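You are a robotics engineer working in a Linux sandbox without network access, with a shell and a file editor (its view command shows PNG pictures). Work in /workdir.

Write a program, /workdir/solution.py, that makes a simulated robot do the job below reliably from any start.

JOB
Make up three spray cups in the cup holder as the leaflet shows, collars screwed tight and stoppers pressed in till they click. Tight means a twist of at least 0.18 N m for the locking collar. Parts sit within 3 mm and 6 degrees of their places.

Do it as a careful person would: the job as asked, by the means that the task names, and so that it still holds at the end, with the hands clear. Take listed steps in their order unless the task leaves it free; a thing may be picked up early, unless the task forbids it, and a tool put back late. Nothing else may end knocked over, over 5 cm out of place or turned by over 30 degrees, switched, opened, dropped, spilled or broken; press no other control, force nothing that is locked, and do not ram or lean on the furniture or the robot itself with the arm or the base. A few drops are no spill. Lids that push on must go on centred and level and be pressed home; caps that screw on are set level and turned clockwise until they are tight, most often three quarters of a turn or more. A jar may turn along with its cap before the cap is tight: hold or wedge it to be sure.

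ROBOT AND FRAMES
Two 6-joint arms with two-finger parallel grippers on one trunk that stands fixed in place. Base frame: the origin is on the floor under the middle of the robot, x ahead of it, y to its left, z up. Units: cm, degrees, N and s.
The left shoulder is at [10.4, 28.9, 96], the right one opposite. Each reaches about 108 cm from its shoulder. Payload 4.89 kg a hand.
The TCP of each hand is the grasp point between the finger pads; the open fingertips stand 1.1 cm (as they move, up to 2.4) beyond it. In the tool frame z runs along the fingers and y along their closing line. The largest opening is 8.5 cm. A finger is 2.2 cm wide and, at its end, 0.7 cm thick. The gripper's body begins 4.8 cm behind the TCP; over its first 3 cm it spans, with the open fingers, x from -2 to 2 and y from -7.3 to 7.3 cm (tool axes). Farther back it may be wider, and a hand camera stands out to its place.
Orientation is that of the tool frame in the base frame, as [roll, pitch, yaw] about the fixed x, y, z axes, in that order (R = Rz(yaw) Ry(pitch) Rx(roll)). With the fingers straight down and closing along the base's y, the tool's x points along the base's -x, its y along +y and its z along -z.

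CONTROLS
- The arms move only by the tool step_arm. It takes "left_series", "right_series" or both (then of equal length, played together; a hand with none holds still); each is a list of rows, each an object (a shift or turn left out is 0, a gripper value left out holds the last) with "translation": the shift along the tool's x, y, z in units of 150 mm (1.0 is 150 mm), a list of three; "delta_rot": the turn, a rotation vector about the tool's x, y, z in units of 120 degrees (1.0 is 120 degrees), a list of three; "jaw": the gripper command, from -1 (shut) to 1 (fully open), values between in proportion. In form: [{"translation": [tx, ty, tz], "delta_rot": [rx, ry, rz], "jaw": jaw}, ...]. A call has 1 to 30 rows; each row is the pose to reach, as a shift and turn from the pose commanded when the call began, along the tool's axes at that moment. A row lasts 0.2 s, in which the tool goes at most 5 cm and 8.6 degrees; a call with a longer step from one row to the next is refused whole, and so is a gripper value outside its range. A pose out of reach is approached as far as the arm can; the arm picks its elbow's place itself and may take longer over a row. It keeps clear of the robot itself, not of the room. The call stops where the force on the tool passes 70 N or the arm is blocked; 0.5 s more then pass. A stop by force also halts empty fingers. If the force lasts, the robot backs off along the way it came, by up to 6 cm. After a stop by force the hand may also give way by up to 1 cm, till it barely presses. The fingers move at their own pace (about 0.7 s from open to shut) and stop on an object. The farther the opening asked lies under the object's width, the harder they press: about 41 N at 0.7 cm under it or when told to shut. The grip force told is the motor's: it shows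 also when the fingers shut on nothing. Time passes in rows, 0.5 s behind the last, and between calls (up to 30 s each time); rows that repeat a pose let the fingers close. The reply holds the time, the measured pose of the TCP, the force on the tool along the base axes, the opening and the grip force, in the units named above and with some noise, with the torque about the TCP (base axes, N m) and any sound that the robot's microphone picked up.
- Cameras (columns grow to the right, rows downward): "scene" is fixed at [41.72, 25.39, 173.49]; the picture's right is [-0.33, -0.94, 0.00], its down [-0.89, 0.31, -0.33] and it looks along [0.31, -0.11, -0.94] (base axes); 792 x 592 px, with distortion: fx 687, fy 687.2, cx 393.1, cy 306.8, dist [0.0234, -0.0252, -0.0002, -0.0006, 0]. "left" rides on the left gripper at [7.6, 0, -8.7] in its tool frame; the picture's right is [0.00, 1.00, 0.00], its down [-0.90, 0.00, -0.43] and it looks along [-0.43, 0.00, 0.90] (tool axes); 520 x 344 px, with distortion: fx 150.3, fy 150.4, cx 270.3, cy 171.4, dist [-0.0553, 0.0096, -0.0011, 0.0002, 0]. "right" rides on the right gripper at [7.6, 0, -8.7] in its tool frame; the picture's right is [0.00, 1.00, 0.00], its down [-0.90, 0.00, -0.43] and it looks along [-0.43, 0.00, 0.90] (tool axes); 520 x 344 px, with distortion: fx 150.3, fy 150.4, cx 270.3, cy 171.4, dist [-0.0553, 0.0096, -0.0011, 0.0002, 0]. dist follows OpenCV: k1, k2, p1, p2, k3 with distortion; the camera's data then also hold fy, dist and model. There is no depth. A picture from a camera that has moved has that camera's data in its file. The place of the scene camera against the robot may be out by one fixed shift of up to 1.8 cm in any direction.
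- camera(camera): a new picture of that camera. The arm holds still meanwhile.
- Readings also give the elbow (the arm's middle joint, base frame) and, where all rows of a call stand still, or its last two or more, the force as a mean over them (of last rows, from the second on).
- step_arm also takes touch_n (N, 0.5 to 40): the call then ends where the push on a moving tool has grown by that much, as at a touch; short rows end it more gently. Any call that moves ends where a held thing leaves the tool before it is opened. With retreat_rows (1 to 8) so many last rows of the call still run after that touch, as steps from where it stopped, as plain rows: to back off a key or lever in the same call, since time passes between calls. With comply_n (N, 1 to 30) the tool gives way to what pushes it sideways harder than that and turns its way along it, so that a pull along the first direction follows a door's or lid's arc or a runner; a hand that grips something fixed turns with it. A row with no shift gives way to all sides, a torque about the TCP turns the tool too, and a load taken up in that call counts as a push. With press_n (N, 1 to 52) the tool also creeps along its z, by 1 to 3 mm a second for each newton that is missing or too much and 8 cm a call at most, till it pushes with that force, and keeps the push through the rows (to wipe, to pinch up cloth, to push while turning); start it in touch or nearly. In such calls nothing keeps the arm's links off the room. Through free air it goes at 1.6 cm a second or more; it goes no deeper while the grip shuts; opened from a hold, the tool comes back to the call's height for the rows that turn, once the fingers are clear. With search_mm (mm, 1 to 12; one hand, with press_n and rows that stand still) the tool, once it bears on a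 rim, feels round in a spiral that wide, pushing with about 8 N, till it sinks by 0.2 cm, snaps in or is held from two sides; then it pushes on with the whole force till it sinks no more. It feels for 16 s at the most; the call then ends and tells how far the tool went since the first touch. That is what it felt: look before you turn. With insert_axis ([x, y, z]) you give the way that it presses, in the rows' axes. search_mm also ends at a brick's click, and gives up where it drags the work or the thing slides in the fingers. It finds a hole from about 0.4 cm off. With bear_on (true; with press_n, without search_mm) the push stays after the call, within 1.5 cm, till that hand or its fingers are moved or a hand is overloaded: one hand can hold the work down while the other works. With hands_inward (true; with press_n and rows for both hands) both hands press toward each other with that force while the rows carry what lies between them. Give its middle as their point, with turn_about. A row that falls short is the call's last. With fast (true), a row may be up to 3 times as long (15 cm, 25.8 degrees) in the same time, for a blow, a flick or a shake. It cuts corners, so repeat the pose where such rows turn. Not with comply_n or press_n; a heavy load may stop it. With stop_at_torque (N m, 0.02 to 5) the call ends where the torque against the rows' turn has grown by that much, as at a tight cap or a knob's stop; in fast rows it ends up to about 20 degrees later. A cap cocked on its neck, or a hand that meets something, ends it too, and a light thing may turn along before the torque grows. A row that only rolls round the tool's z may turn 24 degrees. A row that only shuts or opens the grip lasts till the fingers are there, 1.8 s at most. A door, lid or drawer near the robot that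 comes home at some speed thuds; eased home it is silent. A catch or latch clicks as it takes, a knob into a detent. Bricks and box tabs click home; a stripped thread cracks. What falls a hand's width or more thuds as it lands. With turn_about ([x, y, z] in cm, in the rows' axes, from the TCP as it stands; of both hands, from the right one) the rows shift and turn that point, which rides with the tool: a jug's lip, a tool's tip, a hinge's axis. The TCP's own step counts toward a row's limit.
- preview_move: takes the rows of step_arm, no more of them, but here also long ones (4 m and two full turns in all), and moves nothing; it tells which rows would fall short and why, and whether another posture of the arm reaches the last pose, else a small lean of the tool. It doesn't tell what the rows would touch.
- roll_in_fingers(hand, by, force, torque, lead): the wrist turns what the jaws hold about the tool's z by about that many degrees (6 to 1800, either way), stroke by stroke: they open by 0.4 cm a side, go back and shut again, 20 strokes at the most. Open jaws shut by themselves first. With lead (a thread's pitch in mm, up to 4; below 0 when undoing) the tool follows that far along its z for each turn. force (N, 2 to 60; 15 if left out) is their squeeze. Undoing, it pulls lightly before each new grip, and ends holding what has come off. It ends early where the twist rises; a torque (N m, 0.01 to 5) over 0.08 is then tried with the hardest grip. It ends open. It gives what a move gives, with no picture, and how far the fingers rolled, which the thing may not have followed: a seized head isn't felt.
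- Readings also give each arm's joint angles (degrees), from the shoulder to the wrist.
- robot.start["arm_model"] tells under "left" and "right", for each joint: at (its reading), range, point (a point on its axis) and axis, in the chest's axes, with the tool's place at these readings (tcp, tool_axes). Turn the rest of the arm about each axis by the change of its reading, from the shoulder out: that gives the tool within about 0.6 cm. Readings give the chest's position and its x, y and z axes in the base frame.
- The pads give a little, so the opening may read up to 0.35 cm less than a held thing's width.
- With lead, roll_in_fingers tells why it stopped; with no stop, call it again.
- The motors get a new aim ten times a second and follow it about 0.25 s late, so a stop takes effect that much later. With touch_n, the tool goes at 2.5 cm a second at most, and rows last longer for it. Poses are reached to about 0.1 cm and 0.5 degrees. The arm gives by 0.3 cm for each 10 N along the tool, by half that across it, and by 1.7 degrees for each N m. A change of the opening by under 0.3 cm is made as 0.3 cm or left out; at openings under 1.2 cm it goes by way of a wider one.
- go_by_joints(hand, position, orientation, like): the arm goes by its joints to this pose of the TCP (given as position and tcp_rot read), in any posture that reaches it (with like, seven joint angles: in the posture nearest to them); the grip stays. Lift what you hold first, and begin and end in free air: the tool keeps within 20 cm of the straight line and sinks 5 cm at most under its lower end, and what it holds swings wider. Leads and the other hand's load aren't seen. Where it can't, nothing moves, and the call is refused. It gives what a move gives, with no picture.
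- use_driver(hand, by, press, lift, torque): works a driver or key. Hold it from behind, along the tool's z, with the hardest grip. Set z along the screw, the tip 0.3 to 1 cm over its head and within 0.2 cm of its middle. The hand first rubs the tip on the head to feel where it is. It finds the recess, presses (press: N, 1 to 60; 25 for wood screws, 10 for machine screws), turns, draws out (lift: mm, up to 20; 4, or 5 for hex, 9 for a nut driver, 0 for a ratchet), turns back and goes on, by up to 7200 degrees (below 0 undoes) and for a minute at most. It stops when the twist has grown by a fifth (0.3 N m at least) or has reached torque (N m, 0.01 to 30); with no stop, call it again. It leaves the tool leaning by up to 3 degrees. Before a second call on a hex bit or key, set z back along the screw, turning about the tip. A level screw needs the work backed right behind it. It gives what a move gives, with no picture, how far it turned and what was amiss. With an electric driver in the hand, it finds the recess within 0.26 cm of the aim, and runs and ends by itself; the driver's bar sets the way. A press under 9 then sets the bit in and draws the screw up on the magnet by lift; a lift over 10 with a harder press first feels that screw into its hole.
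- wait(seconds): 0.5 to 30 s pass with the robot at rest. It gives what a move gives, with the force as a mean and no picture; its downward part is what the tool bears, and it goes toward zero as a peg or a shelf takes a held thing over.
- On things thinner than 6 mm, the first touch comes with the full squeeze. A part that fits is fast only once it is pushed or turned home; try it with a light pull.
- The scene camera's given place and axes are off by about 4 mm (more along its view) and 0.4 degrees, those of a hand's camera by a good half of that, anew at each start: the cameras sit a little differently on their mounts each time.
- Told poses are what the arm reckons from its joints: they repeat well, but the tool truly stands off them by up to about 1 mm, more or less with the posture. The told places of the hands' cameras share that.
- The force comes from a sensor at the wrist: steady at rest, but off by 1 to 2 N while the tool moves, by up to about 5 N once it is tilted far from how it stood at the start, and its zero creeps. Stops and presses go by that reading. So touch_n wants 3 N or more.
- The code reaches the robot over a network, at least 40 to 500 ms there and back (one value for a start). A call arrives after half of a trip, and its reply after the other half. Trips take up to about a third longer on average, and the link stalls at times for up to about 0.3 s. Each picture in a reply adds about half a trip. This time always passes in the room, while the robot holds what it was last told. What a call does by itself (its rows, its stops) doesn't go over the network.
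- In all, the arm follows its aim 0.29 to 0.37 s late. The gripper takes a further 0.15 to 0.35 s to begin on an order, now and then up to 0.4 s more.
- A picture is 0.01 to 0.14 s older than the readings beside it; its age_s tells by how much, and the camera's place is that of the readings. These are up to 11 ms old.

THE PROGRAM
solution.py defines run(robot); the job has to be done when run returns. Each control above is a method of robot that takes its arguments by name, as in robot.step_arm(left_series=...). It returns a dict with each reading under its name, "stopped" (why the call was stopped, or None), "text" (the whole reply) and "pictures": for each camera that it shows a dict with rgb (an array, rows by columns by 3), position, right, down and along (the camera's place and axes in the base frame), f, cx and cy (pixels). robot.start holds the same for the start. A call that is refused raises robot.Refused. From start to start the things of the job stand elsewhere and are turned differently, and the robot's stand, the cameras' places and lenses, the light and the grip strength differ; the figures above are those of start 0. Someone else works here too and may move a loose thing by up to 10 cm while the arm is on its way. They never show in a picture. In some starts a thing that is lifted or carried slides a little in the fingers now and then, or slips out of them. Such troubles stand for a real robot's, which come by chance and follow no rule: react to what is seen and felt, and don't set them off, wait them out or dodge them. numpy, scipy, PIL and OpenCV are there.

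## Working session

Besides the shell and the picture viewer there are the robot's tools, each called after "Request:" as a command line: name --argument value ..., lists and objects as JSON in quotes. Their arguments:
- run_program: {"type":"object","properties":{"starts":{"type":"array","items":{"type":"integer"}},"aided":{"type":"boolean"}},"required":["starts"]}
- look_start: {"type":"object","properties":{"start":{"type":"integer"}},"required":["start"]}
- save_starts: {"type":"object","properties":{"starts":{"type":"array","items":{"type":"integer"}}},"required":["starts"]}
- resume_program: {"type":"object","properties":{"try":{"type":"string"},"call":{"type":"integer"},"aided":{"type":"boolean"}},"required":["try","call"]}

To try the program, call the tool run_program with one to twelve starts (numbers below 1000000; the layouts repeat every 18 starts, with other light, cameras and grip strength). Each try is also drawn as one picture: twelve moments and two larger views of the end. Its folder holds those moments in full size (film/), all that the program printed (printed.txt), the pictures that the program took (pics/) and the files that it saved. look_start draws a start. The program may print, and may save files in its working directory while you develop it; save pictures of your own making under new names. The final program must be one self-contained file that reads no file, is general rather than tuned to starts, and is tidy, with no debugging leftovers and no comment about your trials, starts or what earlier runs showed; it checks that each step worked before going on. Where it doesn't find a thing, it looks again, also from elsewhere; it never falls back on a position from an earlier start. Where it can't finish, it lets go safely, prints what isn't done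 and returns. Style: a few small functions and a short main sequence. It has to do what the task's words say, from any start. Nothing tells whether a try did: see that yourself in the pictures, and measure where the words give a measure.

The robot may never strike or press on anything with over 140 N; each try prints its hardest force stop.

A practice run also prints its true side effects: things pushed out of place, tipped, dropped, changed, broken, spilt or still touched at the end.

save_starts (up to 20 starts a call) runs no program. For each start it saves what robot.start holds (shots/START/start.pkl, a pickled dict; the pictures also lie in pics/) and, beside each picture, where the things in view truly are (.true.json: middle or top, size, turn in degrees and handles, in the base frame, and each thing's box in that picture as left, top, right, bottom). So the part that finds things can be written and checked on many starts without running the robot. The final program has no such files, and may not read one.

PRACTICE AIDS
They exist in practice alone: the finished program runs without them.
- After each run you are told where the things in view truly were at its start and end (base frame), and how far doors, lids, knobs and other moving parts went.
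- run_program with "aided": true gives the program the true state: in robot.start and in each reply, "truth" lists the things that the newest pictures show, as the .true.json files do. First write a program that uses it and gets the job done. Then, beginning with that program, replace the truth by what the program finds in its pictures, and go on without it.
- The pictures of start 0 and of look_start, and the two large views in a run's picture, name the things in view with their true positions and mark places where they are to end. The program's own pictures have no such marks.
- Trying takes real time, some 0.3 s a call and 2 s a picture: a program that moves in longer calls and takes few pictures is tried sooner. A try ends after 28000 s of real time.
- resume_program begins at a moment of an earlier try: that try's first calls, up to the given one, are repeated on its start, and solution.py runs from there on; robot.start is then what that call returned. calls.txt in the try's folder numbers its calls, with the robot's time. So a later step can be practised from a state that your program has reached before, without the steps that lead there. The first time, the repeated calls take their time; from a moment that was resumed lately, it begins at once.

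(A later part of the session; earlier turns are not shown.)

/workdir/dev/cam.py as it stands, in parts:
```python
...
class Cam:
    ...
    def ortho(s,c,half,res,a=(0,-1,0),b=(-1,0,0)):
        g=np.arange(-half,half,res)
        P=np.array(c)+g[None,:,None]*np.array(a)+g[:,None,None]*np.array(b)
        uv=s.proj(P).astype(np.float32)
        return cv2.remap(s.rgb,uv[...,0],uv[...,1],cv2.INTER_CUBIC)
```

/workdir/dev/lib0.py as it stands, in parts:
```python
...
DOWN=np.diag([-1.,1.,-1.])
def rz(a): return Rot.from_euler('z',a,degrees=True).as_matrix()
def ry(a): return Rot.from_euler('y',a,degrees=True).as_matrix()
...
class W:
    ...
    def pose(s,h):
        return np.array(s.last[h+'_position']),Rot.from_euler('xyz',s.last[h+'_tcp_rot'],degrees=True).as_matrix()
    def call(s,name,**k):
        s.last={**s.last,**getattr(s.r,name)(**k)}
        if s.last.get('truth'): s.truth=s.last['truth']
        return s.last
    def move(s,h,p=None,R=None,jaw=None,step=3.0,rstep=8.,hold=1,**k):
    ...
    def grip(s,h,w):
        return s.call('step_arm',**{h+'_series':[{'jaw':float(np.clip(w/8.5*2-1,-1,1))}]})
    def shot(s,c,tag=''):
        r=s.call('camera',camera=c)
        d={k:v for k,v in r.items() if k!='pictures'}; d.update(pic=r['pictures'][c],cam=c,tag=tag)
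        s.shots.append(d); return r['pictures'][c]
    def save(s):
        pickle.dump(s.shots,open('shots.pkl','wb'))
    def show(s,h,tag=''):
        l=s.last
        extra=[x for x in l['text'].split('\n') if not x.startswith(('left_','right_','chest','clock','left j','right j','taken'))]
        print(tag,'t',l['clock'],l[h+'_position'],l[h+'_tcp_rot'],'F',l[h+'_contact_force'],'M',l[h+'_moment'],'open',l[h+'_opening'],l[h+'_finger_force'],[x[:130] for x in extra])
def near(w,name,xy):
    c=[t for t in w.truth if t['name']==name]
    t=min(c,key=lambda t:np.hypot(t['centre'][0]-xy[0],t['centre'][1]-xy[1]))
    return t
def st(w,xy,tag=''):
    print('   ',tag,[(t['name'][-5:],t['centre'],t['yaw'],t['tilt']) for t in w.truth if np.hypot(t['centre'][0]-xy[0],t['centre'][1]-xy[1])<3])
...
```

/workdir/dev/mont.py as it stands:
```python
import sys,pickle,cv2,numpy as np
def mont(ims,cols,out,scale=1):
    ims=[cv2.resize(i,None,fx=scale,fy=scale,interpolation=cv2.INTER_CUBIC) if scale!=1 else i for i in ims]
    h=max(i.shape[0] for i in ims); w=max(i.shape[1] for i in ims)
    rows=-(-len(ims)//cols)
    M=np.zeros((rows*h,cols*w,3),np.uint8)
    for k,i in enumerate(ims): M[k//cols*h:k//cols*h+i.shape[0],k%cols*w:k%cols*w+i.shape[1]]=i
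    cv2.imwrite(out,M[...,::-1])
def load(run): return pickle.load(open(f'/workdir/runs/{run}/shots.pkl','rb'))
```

Request:
run_program --starts '[0]' --aided true

```text
start 0: the program ran to its end; ended at 91 s after 49 calls; force stops 0; side effects: cp collar2 is still touched; picture: runs/008_start0/film.png
truly, at the start (base frame, cm): outer cup middle [74.8, 45.2, 78.8], turned -90.0 degrees; cup liner middle [83.2, 45.1, 78.6], turned -90.0 degrees; strainer lid middle [72.7, -10.7, 77.0], turned -90.0 degrees; outer cup middle [71.1, 37.5, 78.8], turned 26.0 degrees; cup liner middle [83.2, 37.0, 78.6], turned -90.0 degrees; strainer lid middle [72.7, -19.5, 77.0], turned -90.0 degrees; outer cup middle [73.5, 25.3, 78.8], turned 21.0 degrees; cup liner middle [85.8, 26.6, 78.6], turned 65.0 degrees; strainer lid middle [69.5, -28.7, 77.0], turned -21.0 degrees; locking collar middle [81.3, -10.7, 76.0], turned -90.0 degrees; spout stopper middle [88.0, -8.7, 76.1], turned 167.0 degrees; locking collar middle [81.3, -19.5, 76.0], turned -90.0 degrees; spout stopper middle [88.3, -19.5, 76.4], turned -90.0 degrees; locking collar middle [79.4, -27.9, 76.0], turned 180.0 degrees; spout stopper middle [88.3, -28.3, 76.4], turned -90.0 degrees; cup board middle [79.0, 37.1, 74.6], turned -90.0 degrees
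truly, at the end (base frame, cm): outer cup middle [74.8, 45.2, 78.8], turned -90.0 degrees; cup liner middle [83.2, 45.1, 78.6], turned -90.0 degrees; strainer lid middle [72.7, -10.7, 77.0], turned -90.0 degrees; outer cup middle [82.9, 0.3, 78.6], turned 26.0 degrees; cup liner middle [82.9, 0.2, 78.9], turned -90.0 degrees; strainer lid middle [83.0, 0.2, 83.5], turned -90.0 degrees; outer cup middle [73.5, 25.3, 78.8], turned 21.0 degrees; cup liner middle [85.8, 26.6, 78.6], turned 65.0 degrees; strainer lid middle [69.5, -28.7, 77.0], turned -21.0 degrees; locking collar middle [81.3, -10.7, 76.0], turned -90.0 degrees; spout stopper middle [88.0, -8.5, 76.1], turned 117.0 degrees; locking collar middle [82.9, 0.3, 82.5], turned 0.0 degrees; spout stopper middle [88.3, -19.5, 76.4], turned -90.0 degrees; locking collar middle [79.4, -27.9, 76.0], turned -180.0 degrees; spout stopper middle [88.3, -28.3, 76.4], turned -90.0 degrees; cup holder middle [82.9, 9.0, 75.7], turned -90.0 degrees
M [-0.01, -0.01, 0.0] open 4.44 10.2 []
liner touch t 37.3 [82.93, 0.12, 84.4] [-180.0, 0.0, 180.0] F [-0.4, 0.3, 1.7] M [-0.06, -0.01, 0.02] open 4.37 15.5 ["stopped in row 10 (left hand): the force on the tool changed by as much as was asked; the commanded pose now lies on the row's lin"]
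    released [('r cup', [82.9, 0.2, 78.6], 26.0, 0), ('liner', [82.9, 0.1, 78.9], -90.0, 0)]
above t 57.1 [82.93, 0.22, 88.28] [-179.9, 0.0, -180.0] F [0.2, -0.2, 0.4] M [0.03, 0.02, 0.02] open 1.73 40.5 []
lid touch t 60.6 [82.88, 0.14, 86.67] [-179.9, 0.0, -180.0] F [0.3, -0.1, 0.9] M [0.01, 0.06, 0.02] open 1.73 40.8 ["stopped in row 14 (right hand): the force on the tool changed by as much as was asked; the commanded pose now lies on the row's li"]
     [('r cup', [82.9, 0.2, 78.6], 26.0, 0), ('liner', [82.9, 0.1, 78.9], -90.0, 0), ('r lid', [82.9, 0.2, 83.4], -90.0, 1)]
press 5 t 62.5 [82.88, 0.12, 86.66] [-179.7, 0.0, 179.9] F [0.3, -0.3, 4.5] M [-0.05, 0.14, 0.02] open 1.73 40.9 []
     [('r cup', [82.9, 0.2, 78.6], 26.0, 0), ('liner', [82.9, 0.1, 78.9], -90.0, 0), ('r lid', [82.9, 0.1, 83.4], -90.0, 0)]
press 10 t 64.2 [82.88, 0.14, 86.66] [-179.7, 0.1, 180.0] F [-0.3, 0.1, 9.3] M [-0.09, 0.16, 0.02] open 1.73 41.1 []
     [('r cup', [82.9, 0.2, 78.6], 26.0, 0), ('liner', [82.9, 0.1, 78.9], -90.0, 0), ('r lid', [82.9, 0.2, 83.4], -90.0, 0)]
press 20 t 65.9 [82.89, 0.17, 86.65] [-179.8, 0.2, -180.0] F [-2.8, -1.4, 20.1] M [-0.12, 0.2, 0.05] open 1.73 40.5 []
     [('r cup', [82.9, 0.2, 78.6], 26.0, 0), ('liner', [82.9, 0.1, 78.9], -90.0, 0), ('r lid', [82.9, 0.2, 83.4], -90.0, 0)]
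press 30 t 67.7 [82.91, 0.18, 86.62] [-180.0, 0.5, 180.0] F [-5.1, -2.9, 29.5] M [-0.05, 0.2, 0.03] open 1.73 40.4 []
     [('r cup', [82.9, 0.2, 78.6], 26.0, 0), ('liner', [82.9, 0.2, 78.9], -91.0, 0), ('r lid', [82.9, 0.2, 83.4], -90.0, 0)]
    released [('r cup', [82.9, 0.2, 78.6], 26.0, 0), ('liner', [82.9, 0.1, 78.9], -90.0, 0), ('r lid', [83.0, 0.2, 83.4], -90.0, 0)]
above t 86.2 [82.89, 0.19, 86.78] [179.9, 0.4, -90.2] F [0.2, 0.1, 0.2] M [-0.03, 0.03, 0.01] open 5.8 40.3 []
collar touch t 91.2 [82.89, 0.22, 84.11] [179.9, 0.3, -90.2] F [0.3, -0.3, 1.6] M [0.0, 0.04, 0.02] open 5.8 40.2 ["stopped in row 22 (right hand): the force on the tool changed by as much as was asked; the commanded pose now lies on the row's li"]
     [('r cup', [82.9, 0.3, 78.6], 26.0, 0), ('liner', [82.9, 0.2, 78.9], -90.0, 0), ('r lid', [83.0, 0.2, 83.5], -90.0, 0), ('ollar', [82.9, 0.3, 82.5], 0.0, 0)]
```

```bash
cd /workdir; cut -c1-230 runs/008_start0/printed.txt | head -7; tail -3 runs/008_start0/calls.txt
```

```text
cup touch t 17.3 [82.89, 0.23, 83.09] [-180.0, 0.0, 180.0] F [0.4, 0.1, 0.4] M [0.0, 0.03, 0.02] open 4.97 40.1 ["stopped in row 14 (left hand): the force on the tool changed by as much as was asked; the commanded pose now lies on
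    released [('r cup', [82.9, 0.2, 78.6], 26.0, 0)]
liner held t 28.9 [83.15, 37.01, 93.95] [-180.0, 0.0, 180.0] F [-0.1, 0.2, -0.8] M [-0.01, -0.01, 0.0] open 4.44 10.2 []
liner touch t 37.3 [82.93, 0.12, 84.4] [-180.0, 0.0, 180.0] F [-0.4, 0.3, 1.7] M [-0.06, -0.01, 0.02] open 4.37 15.5 ["stopped in row 10 (left hand): the force on the tool changed by as much as was asked; the commanded pose now li
    released [('r cup', [82.9, 0.2, 78.6], 26.0, 0), ('liner', [82.9, 0.1, 78.9], -90.0, 0)]
above t 57.1 [82.93, 0.22, 88.28] [-179.9, 0.0, -180.0] F [0.2, -0.2, 0.4] M [0.03, 0.02, 0.02] open 1.73 40.5 []
lid touch t 60.6 [82.88, 0.14, 86.67] [-179.9, 0.0, -180.0] F [0.3, -0.1, 0.9] M [0.01, 0.06, 0.02] open 1.73 40.8 ["stopped in row 14 (right hand): the force on the tool changed by as much as was asked; the commanded pose now lie
47 86.2 s step_arm
48 91.2 s step_arm
49 91.3 s camera
```

```bash
cd /workdir; cat >> dev/lib0.py <<'E'
def roll(w,h,deg,step=20,**k):
    n=int(np.ceil(abs(deg)/step))
    return w.call('step_arm',**{h+'_series':[{'delta_rot':[0,0,deg*(i+1)/n/120]} for i in range(n)]},**k)
E
cat > dev/e4.py <<'E'
def run(robot):
    w=W(robot); h='right'; H=[82.9,0.2]
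    if 'right_position' not in w.last: w.call('wait',seconds=.5)
    print(w.last.get("right joints allow a turn about the tool's z of"), w.last['right_joint angles'])
    for k in range(3):
        for i in range(3):
            roll(w,h,60,press_n=5,stop_at_torque=0.3); w.show(h,'roll'); st(w,H)
        w.grip(h,6.8); roll(w,h,-90);roll(w,h,-90); w.grip(h,0)
E
cat dev/lib0.py dev/e4.py > solution.py
```

```text
(no output)
```

Request:
resume_program --try "008_start0" --call 48 --aided true

```text
start 0: the program ran to its end; ended at 124 s after 21 calls; force stops 0; side effects: cp collar2 is still touched; picture: runs/009_start0/film.png
truly, at the start (base frame, cm): outer cup middle [74.8, 45.2, 78.8], turned -90.0 degrees; cup liner middle [83.2, 45.1, 78.6], turned -90.0 degrees; strainer lid middle [72.7, -10.7, 77.0], turned -90.0 degrees; outer cup middle [71.1, 37.5, 78.8], turned 26.0 degrees; cup liner middle [83.2, 37.0, 78.6], turned -90.0 degrees; strainer lid middle [72.7, -19.5, 77.0], turned -90.0 degrees; outer cup middle [73.5, 25.3, 78.8], turned 21.0 degrees; cup liner middle [85.8, 26.6, 78.6], turned 65.0 degrees; strainer lid middle [69.5, -28.7, 77.0], turned -21.0 degrees; locking collar middle [81.3, -10.7, 76.0], turned -90.0 degrees; spout stopper middle [88.0, -8.7, 76.1], turned 167.0 degrees; locking collar middle [81.3, -19.5, 76.0], turned -90.0 degrees; spout stopper middle [88.3, -19.5, 76.4], turned -90.0 degrees; locking collar middle [79.4, -27.9, 76.0], turned 180.0 degrees; spout stopper middle [88.3, -28.3, 76.4], turned -90.0 degrees; cup board middle [79.0, 37.1, 74.6], turned -90.0 degrees
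truly, at the end (base frame, cm): outer cup middle [74.8, 45.2, 78.8], turned -90.0 degrees; cup liner middle [83.2, 45.1, 78.6], turned -90.0 degrees; strainer lid middle [72.7, -10.7, 77.0], turned -90.0 degrees; outer cup middle [82.9, 0.1, 78.6], turned 87.0 degrees; cup liner middle [82.9, 0.1, 78.9], turned -29.0 degrees; strainer lid middle [82.9, 0.2, 83.4], turned -29.0 degrees; outer cup middle [73.5, 25.3, 78.8], turned 21.0 degrees; cup liner middle [85.8, 26.6, 78.6], turned 65.0 degrees; strainer lid middle [69.5, -28.7, 77.0], turned -21.0 degrees; locking collar middle [81.3, -10.7, 76.0], turned -90.0 degrees; spout stopper middle [88.0, -8.5, 76.1], turned 117.0 degrees; locking collar middle [82.9, 0.1, 82.3], turned 179.0 degrees; spout stopper middle [88.3, -19.5, 76.4], turned -90.0 degrees; locking collar middle [79.4, -27.9, 76.0], turned -180.0 degrees; spout stopper middle [88.3, -28.3, 76.4], turned -90.0 degrees; cup holder middle [82.9, 9.0, 75.7], turned -90.0 degrees
9, 89.7, -69.9]
roll t 92.5 [82.97, 0.18, 84.09] [179.9, 0.0, -150.1] F [0.1, -0.6, 3.7] M [0.02, -0.14, 0.04] open 5.8 39.9 []
     [('r cup', [83.0, 0.2, 78.6], -33.0, 0), ('liner', [82.9, 0.2, 78.9], -149.0, 0), ('r lid', [83.0, 0.1, 83.4], -149.0, 0), ('ollar', [83.0, 0.2, 82.5], -60.0, 0)]
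roll t 93.8 [82.89, 0.19, 84.08] [-179.9, 0.1, 150.1] F [-0.4, -0.6, 4.1] M [0.02, 0.06, 0.04] open 5.8 40.6 []
     [('r cup', [82.9, 0.2, 78.6], -84.0, 0), ('liner', [82.8, 0.2, 78.9], 160.0, 0), ('r lid', [82.8, 0.1, 83.4], 160.0, 0), ('ollar', [82.9, 0.2, 82.5], -120.0, 0)]
roll t 95.2 [82.9, 0.2, 84.05] [180.0, 0.1, 90.0] F [0.1, -0.7, 4.0] M [0.1, 0.09, 0.04] open 5.8 40.4 []
     [('r cup', [82.9, 0.2, 78.6], -111.0, 0), ('liner', [82.8, 0.2, 78.9], 133.0, 0), ('r lid', [82.8, 0.2, 83.4], 134.0, 0), ('ollar', [82.9, 0.2, 82.4], 180.0, 0)]
roll t 103.6 [82.94, 0.24, 83.83] [180.0, 0.2, -149.8] F [-0.4, -0.5, 5.5] M [-0.03, 0.05, 0.03] open 5.8 40.5 []
     [('r cup', [82.9, 0.2, 78.6], -146.0, 0), ('liner', [82.9, 0.3, 78.9], 98.0, 0), ('r lid', [82.8, 0.2, 83.4], 98.0, 0), ('ollar', [82.9, 0.2, 82.4], 120.0, 0)]
roll t 104.9 [82.93, 0.19, 83.77] [179.7, 0.2, 150.2] F [1.2, 0.5, 5.9] M [0.1, 0.03, 0.03] open 5.8 40.6 []
     [('r cup', [82.9, 0.3, 78.6], -171.0, 0), ('liner', [82.9, 0.3, 78.9], 72.0, 0), ('r lid', [82.8, 0.3, 83.4], 73.0, 0), ('ollar', [82.9, 0.2, 82.4], 60.0, 0)]
roll t 106.2 [82.93, 0.2, 83.74] [-180.0, -0.1, 90.2] F [-0.6, -0.4, 4.3] M [-0.02, 0.05, 0.02] open 5.8 40.8 []
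     [('r cup', [82.9, 0.3, 78.6], 171.0, 0), ('liner', [83.0, 0.3, 78.9], 55.0, 0), ('r lid', [82.9, 0.3, 83.4], 56.0, 0), ('ollar', [82.9, 0.3, 82.3], 0.0, 0)]
roll t 114.3 [82.86, 0.18, 83.57] [179.8, 0.1, -150.0] F [0.0, -0.7, 6.4] M [0.11, 0.05, 0.04] open 5.8 40.1 []
     [('r cup', [83.0, 0.3, 78.6], 129.0, 0), ('liner', [83.0, 0.3, 78.9], 13.0, 0), ('r lid', [83.0, 0.4, 83.4], 13.0, 0), ('ollar', [83.0, 0.3, 82.3], -61.0, 0)]
roll t 115.6 [82.88, 0.25, 83.52] [179.7, 0.2, 150.3] F [0.9, 0.0, 4.6] M [0.08, 0.03, 0.03] open 5.8 40.7 []
     [('r cup', [83.0, 0.2, 78.6], 125.0, 0), ('liner', [83.0, 0.2, 78.9], 9.0, 0), ('r lid', [83.0, 0.3, 83.4], 10.0, 0), ('ollar', [83.0, 0.2, 82.3], -120.0, 0)]
roll t 116.9 [82.86, 0.23, 83.51] [179.7, 0.1, 90.0] F [0.7, -0.6, 5.2] M [0.02, 0.08, 0.05] open 5.8 40.8 []
     [('r cup', [82.9, 0.1, 78.6], 87.0, 0), ('liner', [82.9, 0.1, 78.9], -29.0, 0), ('r lid', [82.9, 0.2, 83.4], -29.0, 0), ('ollar', [82.9, 0.1, 82.3], 179.0, 0)]
```

```bash
cd /workdir; ls runs; cut -c1-230 runs/009*/printed.txt | head -5
```

```text
002_start1
003_start0
004_start0
005_start0
006_start0
007_start0
008_start0
009_start0
[240.0, -100.0] [19.9, 63.5, 0.0, 36.3, 99.9, 89.7, -69.9]
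roll t 92.5 [82.97, 0.18, 84.09] [179.9, 0.0, -150.1] F [0.1, -0.6, 3.7] M [0.02, -0.14, 0.04] open 5.8 39.9 []
     [('r cup', [83.0, 0.2, 78.6], -33.0, 0), ('liner', [82.9, 0.2, 78.9], -149.0, 0), ('r lid', [83.0, 0.1, 83.4], -149.0, 0), ('ollar', [83.0, 0.2, 82.5], -60.0, 0)]
roll t 93.8 [82.89, 0.19, 84.08] [-179.9, 0.1, 150.1] F [-0.4, -0.6, 4.1] M [0.02, 0.06, 0.04] open 5.8 40.6 []
     [('r cup', [82.9, 0.2, 78.6], -84.0, 0), ('liner', [82.8, 0.2, 78.9], 160.0, 0), ('r lid', [82.8, 0.1, 83.4], 160.0, 0), ('ollar', [82.9, 0.2, 82.5], -120.0, 0)]
```

```bash
cd /workdir; cat >> dev/lib0.py <<'E'
def rel(w,H,h,tag=''):
    c=near(w,'outer cup',H); k=near(w,'locking collar',H); l=w.last
    print(tag,'t',l['clock'],'z',l[h+'_position'][2],'yaw',l[h+'_tcp_rot'][2],'F',l[h+'_contact_force'],'Mz',l[h+'_moment'][2],'cup',c['yaw'],c['tilt'],'col',k['yaw'],k['centre'][2],'rel',(c['yaw']-k['yaw'])%360,(l['stopped'] or '')[:70],[x for x in l['text'].split('\n') if 'sound' in x or 'hear' in x])
E
cat > dev/e4.py <<'E'
def run(robot):
    w=W(robot); h='right'; H=[82.9,0.2]
    for k,f in enumerate((20,40,40,40)):
        for i in range(3):
            roll(w,h,60,press_n=f,stop_at_torque=0.5); rel(w,H,h,f)
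        w.grip(h,6.8); p,R=w.pose(h); p[2]=near(w,'locking collar',H)['centre'][2]+1.6; w.move(h,p); roll(w,h,-180); w.grip(h,0)
E
cat dev/lib0.py dev/e4.py > solution.py
```

```text
(no output)
```

Request:
resume_program --try "008_start0" --call 48 --aided true

```text
start 0: the program ran to its end; ended at 139 s after 28 calls; force stops 0; side effects: cp collar2 is still touched; picture: runs/010_start0/film.png
truly, at the start (base frame, cm): outer cup middle [74.8, 45.2, 78.8], turned -90.0 degrees; cup liner middle [83.2, 45.1, 78.6], turned -90.0 degrees; strainer lid middle [72.7, -10.7, 77.0], turned -90.0 degrees; outer cup middle [71.1, 37.5, 78.8], turned 26.0 degrees; cup liner middle [83.2, 37.0, 78.6], turned -90.0 degrees; strainer lid middle [72.7, -19.5, 77.0], turned -90.0 degrees; outer cup middle [73.5, 25.3, 78.8], turned 21.0 degrees; cup liner middle [85.8, 26.6, 78.6], turned 65.0 degrees; strainer lid middle [69.5, -28.7, 77.0], turned -21.0 degrees; locking collar middle [81.3, -10.7, 76.0], turned -90.0 degrees; spout stopper middle [88.0, -8.7, 76.1], turned 167.0 degrees; locking collar middle [81.3, -19.5, 76.0], turned -90.0 degrees; spout stopper middle [88.3, -19.5, 76.4], turned -90.0 degrees; locking collar middle [79.4, -27.9, 76.0], turned 180.0 degrees; spout stopper middle [88.3, -28.3, 76.4], turned -90.0 degrees; cup board middle [79.0, 37.1, 74.6], turned -90.0 degrees
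truly, at the end (base frame, cm): outer cup middle [74.8, 45.2, 78.8], turned -90.0 degrees; cup liner middle [83.2, 45.1, 78.6], turned -90.0 degrees; strainer lid middle [72.7, -10.7, 77.0], turned -90.0 degrees; outer cup middle [83.0, 0.3, 78.6], turned 46.0 degrees; cup liner middle [83.0, 0.2, 78.9], turned -72.0 degrees; strainer lid middle [82.9, 0.3, 83.4], turned -77.0 degrees; outer cup middle [73.5, 25.3, 78.8], turned 21.0 degrees; cup liner middle [85.8, 26.6, 78.6], turned 65.0 degrees; strainer lid middle [69.5, -28.7, 77.0], turned -21.0 degrees; locking collar middle [81.3, -10.7, 76.0], turned -90.0 degrees; spout stopper middle [88.0, -8.5, 76.1], turned 117.0 degrees; locking collar middle [83.0, 0.3, 82.2], turned 12.0 degrees; spout stopper middle [88.3, -19.5, 76.4], turned -90.0 degrees; locking collar middle [79.4, -27.9, 76.0], turned -180.0 degrees; spout stopper middle [88.3, -28.3, 76.4], turned -90.0 degrees; cup holder middle [82.9, 9.0, 75.7], turned -90.0 degrees
20 t 92.7 z 84.02 yaw -150.0 F [-1.8, -0.5, 17.2] Mz 0.01 cup 20.0 0 col -60.0 82.4 rel 80.0  []
20 t 94.2 z 83.98 yaw 150.2 F [-1.7, -1.1, 19.4] Mz 0.03 cup 19.0 0 col -120.0 82.4 rel 139.0  []
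20 t 95.5 z 83.91 yaw 90.3 F [0.5, -0.2, 19.0] Mz 0.04 cup 19.0 0 col -180.0 82.3 rel 199.0  []
40 t 104.5 z 82.56 yaw -149.9 F [-4.5, -1.5, 25.7] Mz 0.05 cup 14.0 1 col 120.0 82.3 rel 254.0  []
40 t 105.8 z 81.49 yaw 150.4 F [-2.2, -2.1, 25.0] Mz 0.04 cup 14.0 0 col 62.0 82.2 rel 312.0  []
40 t 107.1 z 80.38 yaw 90.2 F [-4.7, -3.1, 25.4] Mz 0.1 cup 13.0 0 col 6.0 82.2 rel 7.0  []
40 t 116.4 z 82.02 yaw -149.7 F [-3.0, -1.1, 24.9] Mz 0.16 cup -19.0 0 col -49.0 82.2 rel 30.0  []
40 t 117.7 z 81.26 yaw 150.6 F [-2.6, -2.7, 27.0] Mz 0.2 cup -76.0 0 col -108.0 82.1 rel 32.0  []
40 t 119.1 z 80.57 yaw 90.4 F [-5.9, -4.2, 28.3] Mz 0.2 cup -135.0 0 col -168.0 82.2 rel 33.0  []
40 t 128.5 z 82.12 yaw -149.4 F [-9.9, -4.6, 30.8] Mz 0.24 cup 166.0 0 col 133.0 82.2 rel 33.0  []
40 t 129.8 z 81.36 yaw 150.5 F [-4.3, -2.5, 27.2] Mz 0.25 cup 106.0 0 col 72.0 82.1 rel 34.0  []
40 t 131.2 z 80.66 yaw 90.4 F [-7.7, -3.5, 28.0] Mz 0.15 cup 46.0 0 col 12.0 82.2 rel 34.0  []
```

```bash
cd /workdir; cat > dev/t1.py <<'E'
import sys; sys.path.insert(0,'dev')
from mont import *; from cam import *
from scipy.spatial.transform import Rotation as Rot
ims=[]
for s,h in ((10,'right'),(6,'right'),(5,'right')):
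    st=pickle.load(open(f'shots/{s}/start.pkl','rb')); c=Cam(st['pictures']['scene']); p=np.array(st[h+'_position'])
    if s==5: im=c.ortho(p+[0,0,10],15,.05,(0,-1,0),(-1,0,0)).copy()
    else: im=c.ortho(p+[0,0,10],15,.05,(1,0,0),(0,0,-1)).copy()
    for k in range(0,600,40):
        im[k,::4]=(255,0,0); im[::4,k+20]=(255,0,0)
    ims.append(im)
mont(ims,3,'pics/a.png')
ims=[]
H={0:(82.9,9),5:(62.9,-1),12:(82.9,4),13:(67.9,-1),7:(74,-1),2:(67.9,4)}
for s in H:
    st=pickle.load(open(f'shots/{s}/start.pkl','rb')); c=Cam(st['pictures']['scene'])
    im=c.ortho([*H[s],74],80,.2)[200:600].copy()
    for k in range(0,800,50):
        im[::4,k]=(255,0,0)
        if k<400: im[k,::4]=(255,0,0)
    ims.append(im)
mont(ims,2,'pics/b.png')
E
python3 dev/t1.py
```

```text
(no output)
```

View /workdir/pics/a.png

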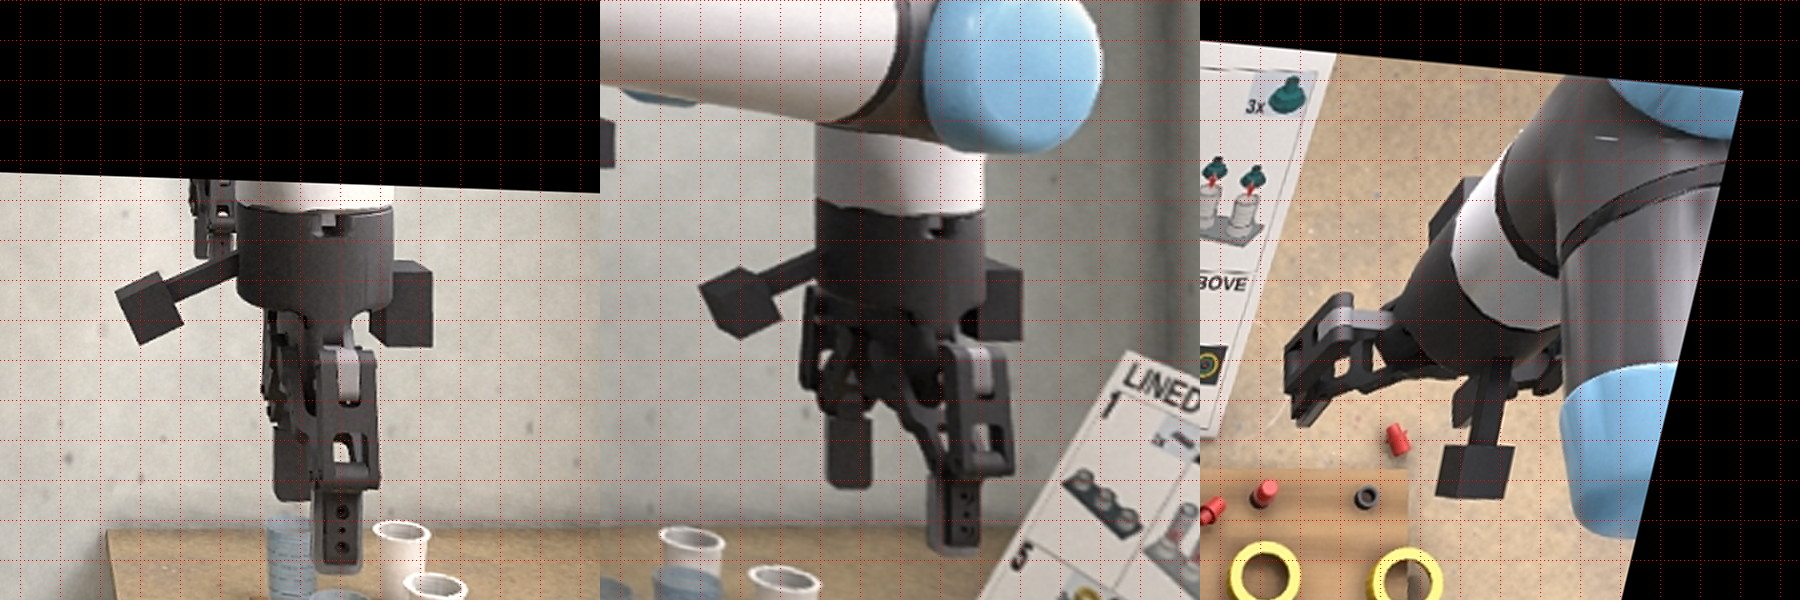

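View /workdir/pics/b.png

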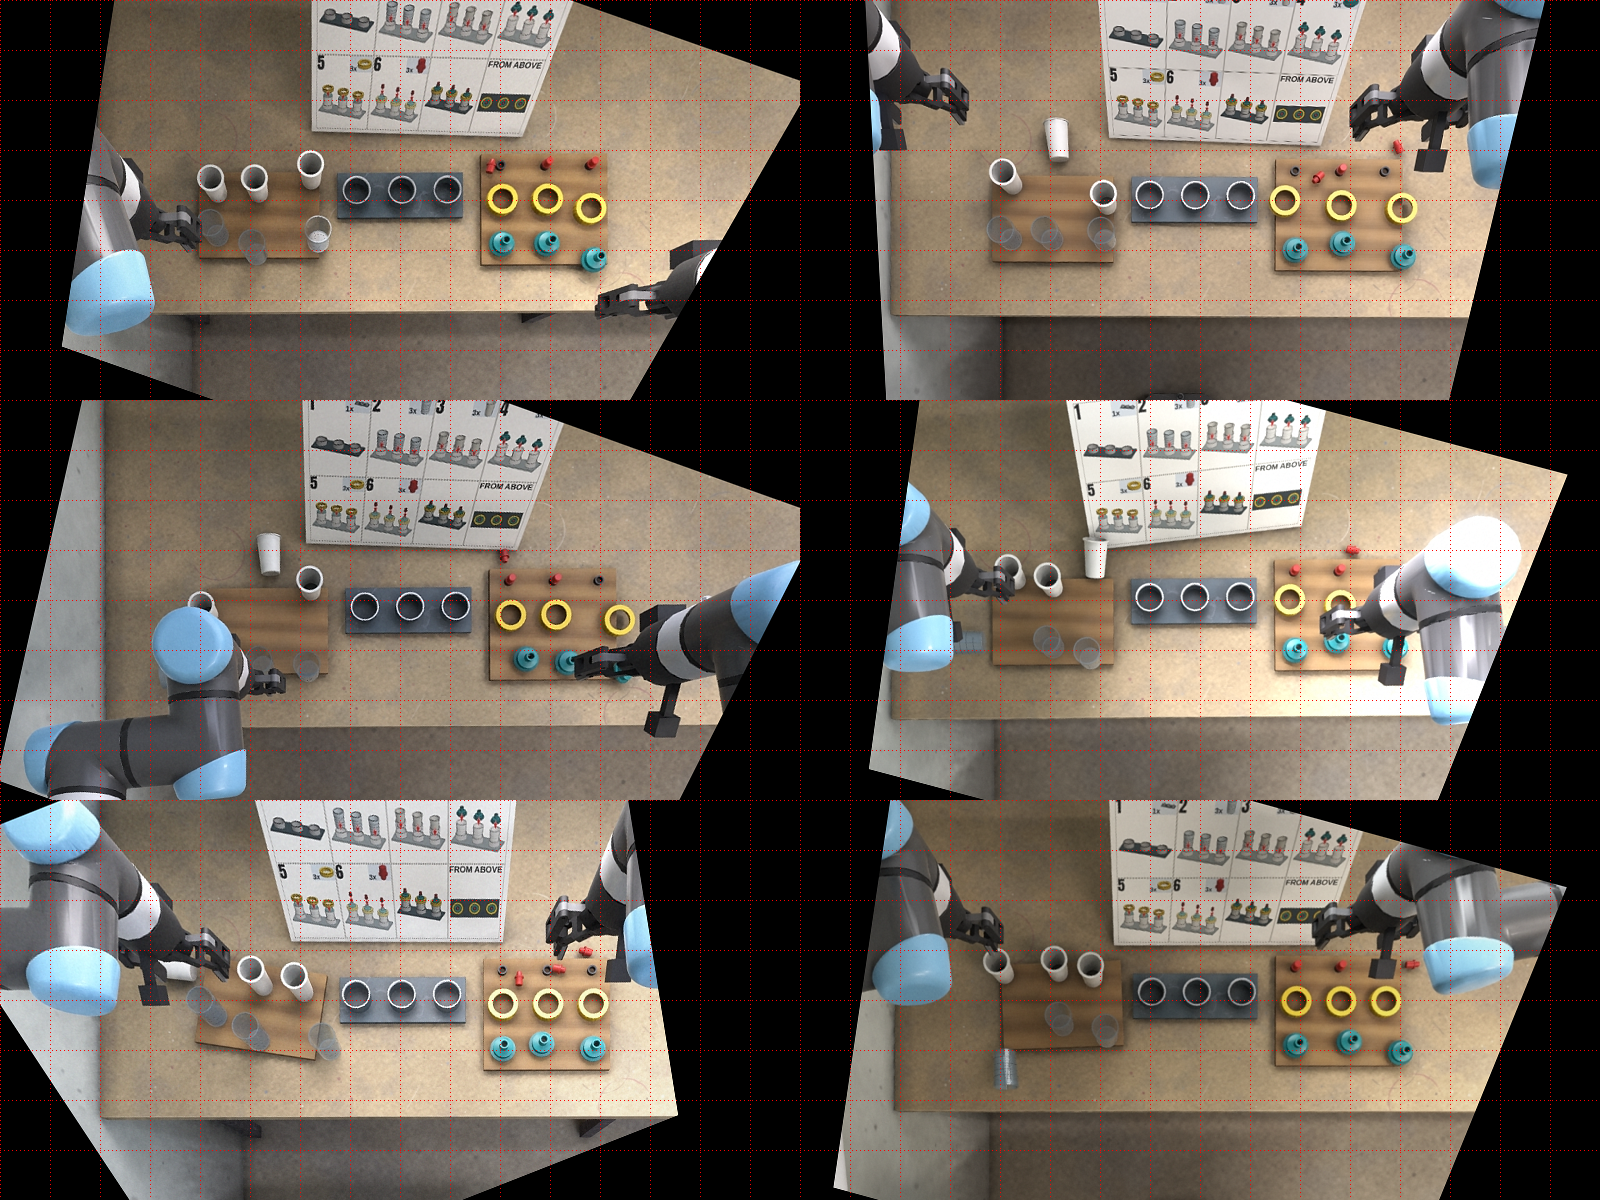

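```bash
cd /workdir; cat > dev/e4.py <<'E'
def run(robot):
    w=W(robot); h='right'; H=[82.9,0.2]
    roll(w,h,220,press_n=18,stop_at_torque=0.12); rel(w,H,h,'a')
    w.grip(h,6.8); w.move(h,[*H,83.9]); roll(w,h,-220); w.grip(h,0)
    roll(w,h,220,press_n=18,stop_at_torque=0.12); rel(w,H,h,'b')
    w.grip(h,6.8); w.move(h,[*H,86]); w.move(h,R=rz(90)@DOWN,jaw=4.3)
    w.move(h,[*H,84],step=.3,touch_n=4); w.show(h,'tips')
    w.call('step_arm',right_series=[{}]*6,press_n=50); w.show(h,'press'); w.shot(h)
    for i in range(4):
        roll(w,h,20,step=5,press_n=50); rel(w,H,h,'tips')
    w.show(h)
    w.move(h,[*H,87]); w.move(h,R=rz(185)@DOWN,jaw=7); rel(w,H,h,'off')
    R=rz(-10)@ry(-58)@DOWN; t=R[:,2]; P=np.array([*H,78.7])+rz(-10)@[.3,0,0]-2.2*t
    w.move('left',[66,15,95],R,jaw=6.2,step=4.5); w.move('left',P-5*t); w.move('left',P,step=1,touch_n=8); w.show('left','at'); w.grip('left',0); w.show('left','held')
    w.move(h,[*H,84.0],step=1,touch_n=8); w.grip(h,0); w.shot('scene'); rel(w,H,h,'both')
    for i in range(14):
        w.call('step_arm',right_series=[{'delta_rot':[0,0,(2 if i<8 else 4)/120]}]*3); rel(w,H,h,'held')
    w.save()
E
cat dev/lib0.py dev/e4.py > solution.py
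```

```text
(no output)
```

Request:
resume_program --try "008_start0" --call 48 --aided true

```text
start 0: the program ran to its end; ended at 156 s after 39 calls; force stops 0; side effects: cp cup2 is still touched; cp collar2 is still touched; picture: runs/011_start0/film.png
truly, at the start (base frame, cm): outer cup middle [74.8, 45.2, 78.8], turned -90.0 degrees; cup liner middle [83.2, 45.1, 78.6], turned -90.0 degrees; strainer lid middle [72.7, -10.7, 77.0], turned -90.0 degrees; outer cup middle [71.1, 37.5, 78.8], turned 26.0 degrees; cup liner middle [83.2, 37.0, 78.6], turned -90.0 degrees; strainer lid middle [72.7, -19.5, 77.0], turned -90.0 degrees; outer cup middle [73.5, 25.3, 78.8], turned 21.0 degrees; cup liner middle [85.8, 26.6, 78.6], turned 65.0 degrees; strainer lid middle [69.5, -28.7, 77.0], turned -21.0 degrees; locking collar middle [81.3, -10.7, 76.0], turned -90.0 degrees; spout stopper middle [88.0, -8.7, 76.1], turned 167.0 degrees; locking collar middle [81.3, -19.5, 76.0], turned -90.0 degrees; spout stopper middle [88.3, -19.5, 76.4], turned -90.0 degrees; locking collar middle [79.4, -27.9, 76.0], turned 180.0 degrees; spout stopper middle [88.3, -28.3, 76.4], turned -90.0 degrees; cup board middle [79.0, 37.1, 74.6], turned -90.0 degrees
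truly, at the end (base frame, cm): outer cup middle [74.8, 45.2, 78.8], turned -90.0 degrees; cup liner middle [83.2, 45.1, 78.6], turned -90.0 degrees; strainer lid middle [72.7, -10.7, 77.0], turned -90.0 degrees; outer cup middle [83.0, -0.2, 78.8], turned -65.0 degrees; cup liner middle [83.0, -0.2, 79.1], turned 179.0 degrees; strainer lid middle [83.3, -0.6, 83.6], turned 180.0 degrees; outer cup middle [73.5, 25.3, 78.8], turned 21.0 degrees; cup liner middle [85.8, 26.6, 78.6], turned 65.0 degrees; strainer lid middle [69.5, -28.7, 77.0], turned -21.0 degrees; locking collar middle [81.3, -10.7, 76.0], turned -90.0 degrees; spout stopper middle [88.0, -8.5, 76.1], turned 117.0 degrees; locking collar middle [83.3, -0.5, 82.3], turned -93.0 degrees; spout stopper middle [88.3, -19.5, 76.4], turned -90.0 degrees; locking collar middle [79.4, -27.9, 76.0], turned -180.0 degrees; spout stopper middle [88.3, -28.3, 76.4], turned -90.0 degrees; cup holder middle [82.9, 8.9, 75.7], turned -90.0 degrees
179.9, -0.9, 24.6] F [-5.1, -3.6, 48.5] M [-0.1, 0.29, 0.0] open 4.44 12.3 []
tips t 118.2 z 85.15 yaw 24.8 F [-4.1, 1.0, 49.7] Mz 0.07 cup -62.0 0 col -90.0 82.2 rel 28.0  []
tips t 120.0 z 85.0 yaw 24.6 F [-4.2, -0.8, 46.5] Mz 0.0 cup -62.0 0 col -90.0 82.2 rel 28.0  []
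tips t 120.9 z 85.0 yaw 24.6 F [-4.1, -1.0, 46.8] Mz 0.0 cup -62.0 0 col -90.0 82.2 rel 28.0  []
tips t 121.8 z 85.0 yaw 24.7 F [-4.2, -1.3, 46.8] Mz 0.0 cup -62.0 0 col -90.0 82.2 rel 28.0  []
 t 121.8 [82.91, 0.14, 85.0] [-179.5, -1.2, 24.7] F [-4.2, -1.3, 46.8] M [0.11, 0.33, 0.0] open 4.65 14.9 ['right hand out of reach, approached as far as the arm can: row 1 (row 1: joint 6 at its end (1 is at the shoulder); short by 0.0 c']
off t 125.8 z 85.09 yaw 24.4 F [0.1, -0.1, 0.4] Mz 0.01 cup -62.0 0 col -91.0 82.2 rel 29.0  []
at t 133.8 [81.35, 0.51, 79.81] [179.9, 58.0, 170.1] F [-1.0, 1.9, 0.8] M [-0.12, 0.08, -0.1] open 6.23 0.1 []
held t 136.0 [81.36, 0.5, 79.83] [179.9, 58.0, 170.1] F [-1.2, 2.0, 0.9] M [-0.13, 0.1, -0.13] open 4.71 39.9 []
both t 139.5 z 84.12 yaw 24.3 F [0.7, -0.6, 2.0] Mz 0.04 cup -62.0 0 col -91.0 82.2 rel 29.0  []
held t 141.0 z 84.11 yaw 24.3 F [-0.9, 1.6, 3.7] Mz 0.0 cup -62.0 0 col -91.0 82.2 rel 29.0  []
held t 142.3 z 84.13 yaw 24.2 F [-1.6, 5.1, 2.9] Mz -0.01 cup -62.0 1 col -91.0 82.2 rel 29.0  []
held t 143.6 z 84.14 yaw 23.9 F [-2.3, 9.1, 3.0] Mz 0.07 cup -63.0 1 col -91.0 82.2 rel 28.0  []
held t 144.9 z 84.16 yaw 23.7 F [-2.9, 11.6, 3.3] Mz 0.05 cup -63.0 2 col -91.0 82.2 rel 28.0  []
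held t 146.3 z 84.19 yaw 23.4 F [-1.7, 16.5, 3.8] Mz 0.06 cup -63.0 3 col -92.0 82.2 rel 29.0  []
held t 147.6 z 84.22 yaw 23.2 F [-2.9, 18.3, 3.7] Mz 0.05 cup -63.0 3 col -92.0 82.3 rel 29.0  []
held t 148.9 z 84.24 yaw 22.9 F [-1.5, 22.0, 4.0] Mz -0.04 cup -64.0 4 col -92.0 82.3 rel 28.0  []
held t 150.2 z 84.25 yaw 22.7 F [-3.4, 23.9, 4.4] Mz -0.17 cup -64.0 5 col -92.0 82.3 rel 28.0  []
held t 151.2 z 84.24 yaw 22.8 F [-3.4, 24.1, 3.7] Mz -0.11 cup -64.0 5 col -92.0 82.3 rel 28.0  []
held t 152.1 z 84.25 yaw 22.4 F [-3.3, 24.7, 3.7] Mz -0.07 cup -64.0 5 col -93.0 82.3 rel 29.0  []
held t 153.0 z 84.26 yaw 22.4 F [-3.4, 25.7, 3.6] Mz -0.09 cup -64.0 6 col -93.0 82.3 rel 29.0  []
held t 153.9 z 84.27 yaw 22.4 F [-3.3, 27.3, 4.9] Mz -0.18 cup -65.0 6 col -93.0 82.3 rel 28.0  []
held t 154.8 z 84.27 yaw 22.4 F [-3.4, 27.3, 4.4] Mz -0.12 cup -65.0 6 col -93.0 82.3 rel 28.0  []
held t 155.9 z 84.26 yaw 22.3 F [-3.4, 28.7, 4.4] Mz 0.0 cup -65.0 6 col -93.0 82.3 rel 28.0  []
```

```bash
cd /workdir; head -12 runs/011*/printed.txt | cut -c1-200
```

```text
a t 94.3 z 83.89 yaw 50.1 F [0.3, 0.6, 17.3] Mz 0.06 cup 19.0 0 col 140.0 82.3 rel 239.0  []
b t 106.0 z 82.75 yaw 50.2 F [0.6, -1.1, 18.2] Mz 0.08 cup -51.0 0 col -79.0 82.2 rel 28.0  []
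tips t 111.8 [82.79, 0.15, 85.1] [-179.9, 0.0, 24.6] F [0.1, -0.3, 1.7] M [0.0, -0.02, 0.01] open 4.37 0.3 ["stopped in row 3 (right hand): the force on the tool changed by as much as was asked; the c
press t 114.9 [82.84, 0.16, 85.05] [-179.9, -0.9, 24.6] F [-5.1, -3.6, 48.5] M [-0.1, 0.29, 0.0] open 4.44 12.3 []
tips t 118.2 z 85.15 yaw 24.8 F [-4.1, 1.0, 49.7] Mz 0.07 cup -62.0 0 col -90.0 82.2 rel 28.0  []
tips t 120.0 z 85.0 yaw 24.6 F [-4.2, -0.8, 46.5] Mz 0.0 cup -62.0 0 col -90.0 82.2 rel 28.0  []
tips t 120.9 z 85.0 yaw 24.6 F [-4.1, -1.0, 46.8] Mz 0.0 cup -62.0 0 col -90.0 82.2 rel 28.0  []
tips t 121.8 z 85.0 yaw 24.7 F [-4.2, -1.3, 46.8] Mz 0.0 cup -62.0 0 col -90.0 82.2 rel 28.0  []
 t 121.8 [82.91, 0.14, 85.0] [-179.5, -1.2, 24.7] F [-4.2, -1.3, 46.8] M [0.11, 0.33, 0.0] open 4.65 14.9 ['right hand out of reach, approached as far as the arm can: row 1 (row 1: joint 6 at its end 
off t 125.8 z 85.09 yaw 24.4 F [0.1, -0.1, 0.4] Mz 0.01 cup -62.0 0 col -91.0 82.2 rel 29.0  []
at t 133.8 [81.35, 0.51, 79.81] [179.9, 58.0, 170.1] F [-1.0, 1.9, 0.8] M [-0.12, 0.08, -0.1] open 6.23 0.1 []
held t 136.0 [81.36, 0.5, 79.83] [179.9, 58.0, 170.1] F [-1.2, 2.0, 0.9] M [-0.13, 0.1, -0.13] open 4.71 39.9 []
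```

```bash
cd /workdir; cat > dev/e4.py <<'E'
def run(robot):
    w=W(robot); h='right'; H=[82.9,0.2]
    roll(w,h,220,press_n=15,stop_at_torque=0.12); rel(w,H,h,'a')
    w.grip(h,6.8); w.move(h,[*H,85.8]); w.call('step_arm',right_series=[{'delta_rot':[0,0,-22*(i+1)/120],'jaw':4.2/4.25-1} for i in range(10)]); w.show(h)
    w.move(h,[*H,84],step=.3,touch_n=4); w.show(h,'tips')
    w.call('step_arm',right_series=[{}]*6,press_n=50); w.show(h,'press'); w.shot(h)
    for i in range(7):
        roll(w,h,30,step=10,press_n=50); rel(w,H,h,'tips')
    w.show(h)
    w.move(h,[*H,87],jaw=7); roll(w,h,-210-85); rel(w,H,h,'off')
    R=rz(-10)@ry(-58)@DOWN; t=R[:,2]; P=np.array([*H,78.7])+rz(-10)@[.3,0,0]-2.2*t
    w.move('left',[66,15,95],R,jaw=6.2,step=4.5); w.move('left',P-5*t); w.move('left',P,step=1,touch_n=8); w.grip('left',0); w.show('left','held')
    w.move(h,[*H,84.0],step=1,touch_n=8); w.grip(h,0); w.shot('scene'); rel(w,H,h,'both')
    for i in range(14):
        w.call('step_arm',right_series=[{'delta_rot':[0,0,(1.5 if i<6 else 3)/120]}]*3); rel(w,H,h,'held')
    w.save()
E
cat dev/lib0.py dev/e4.py > solution.py
```

```text
(no output)
```

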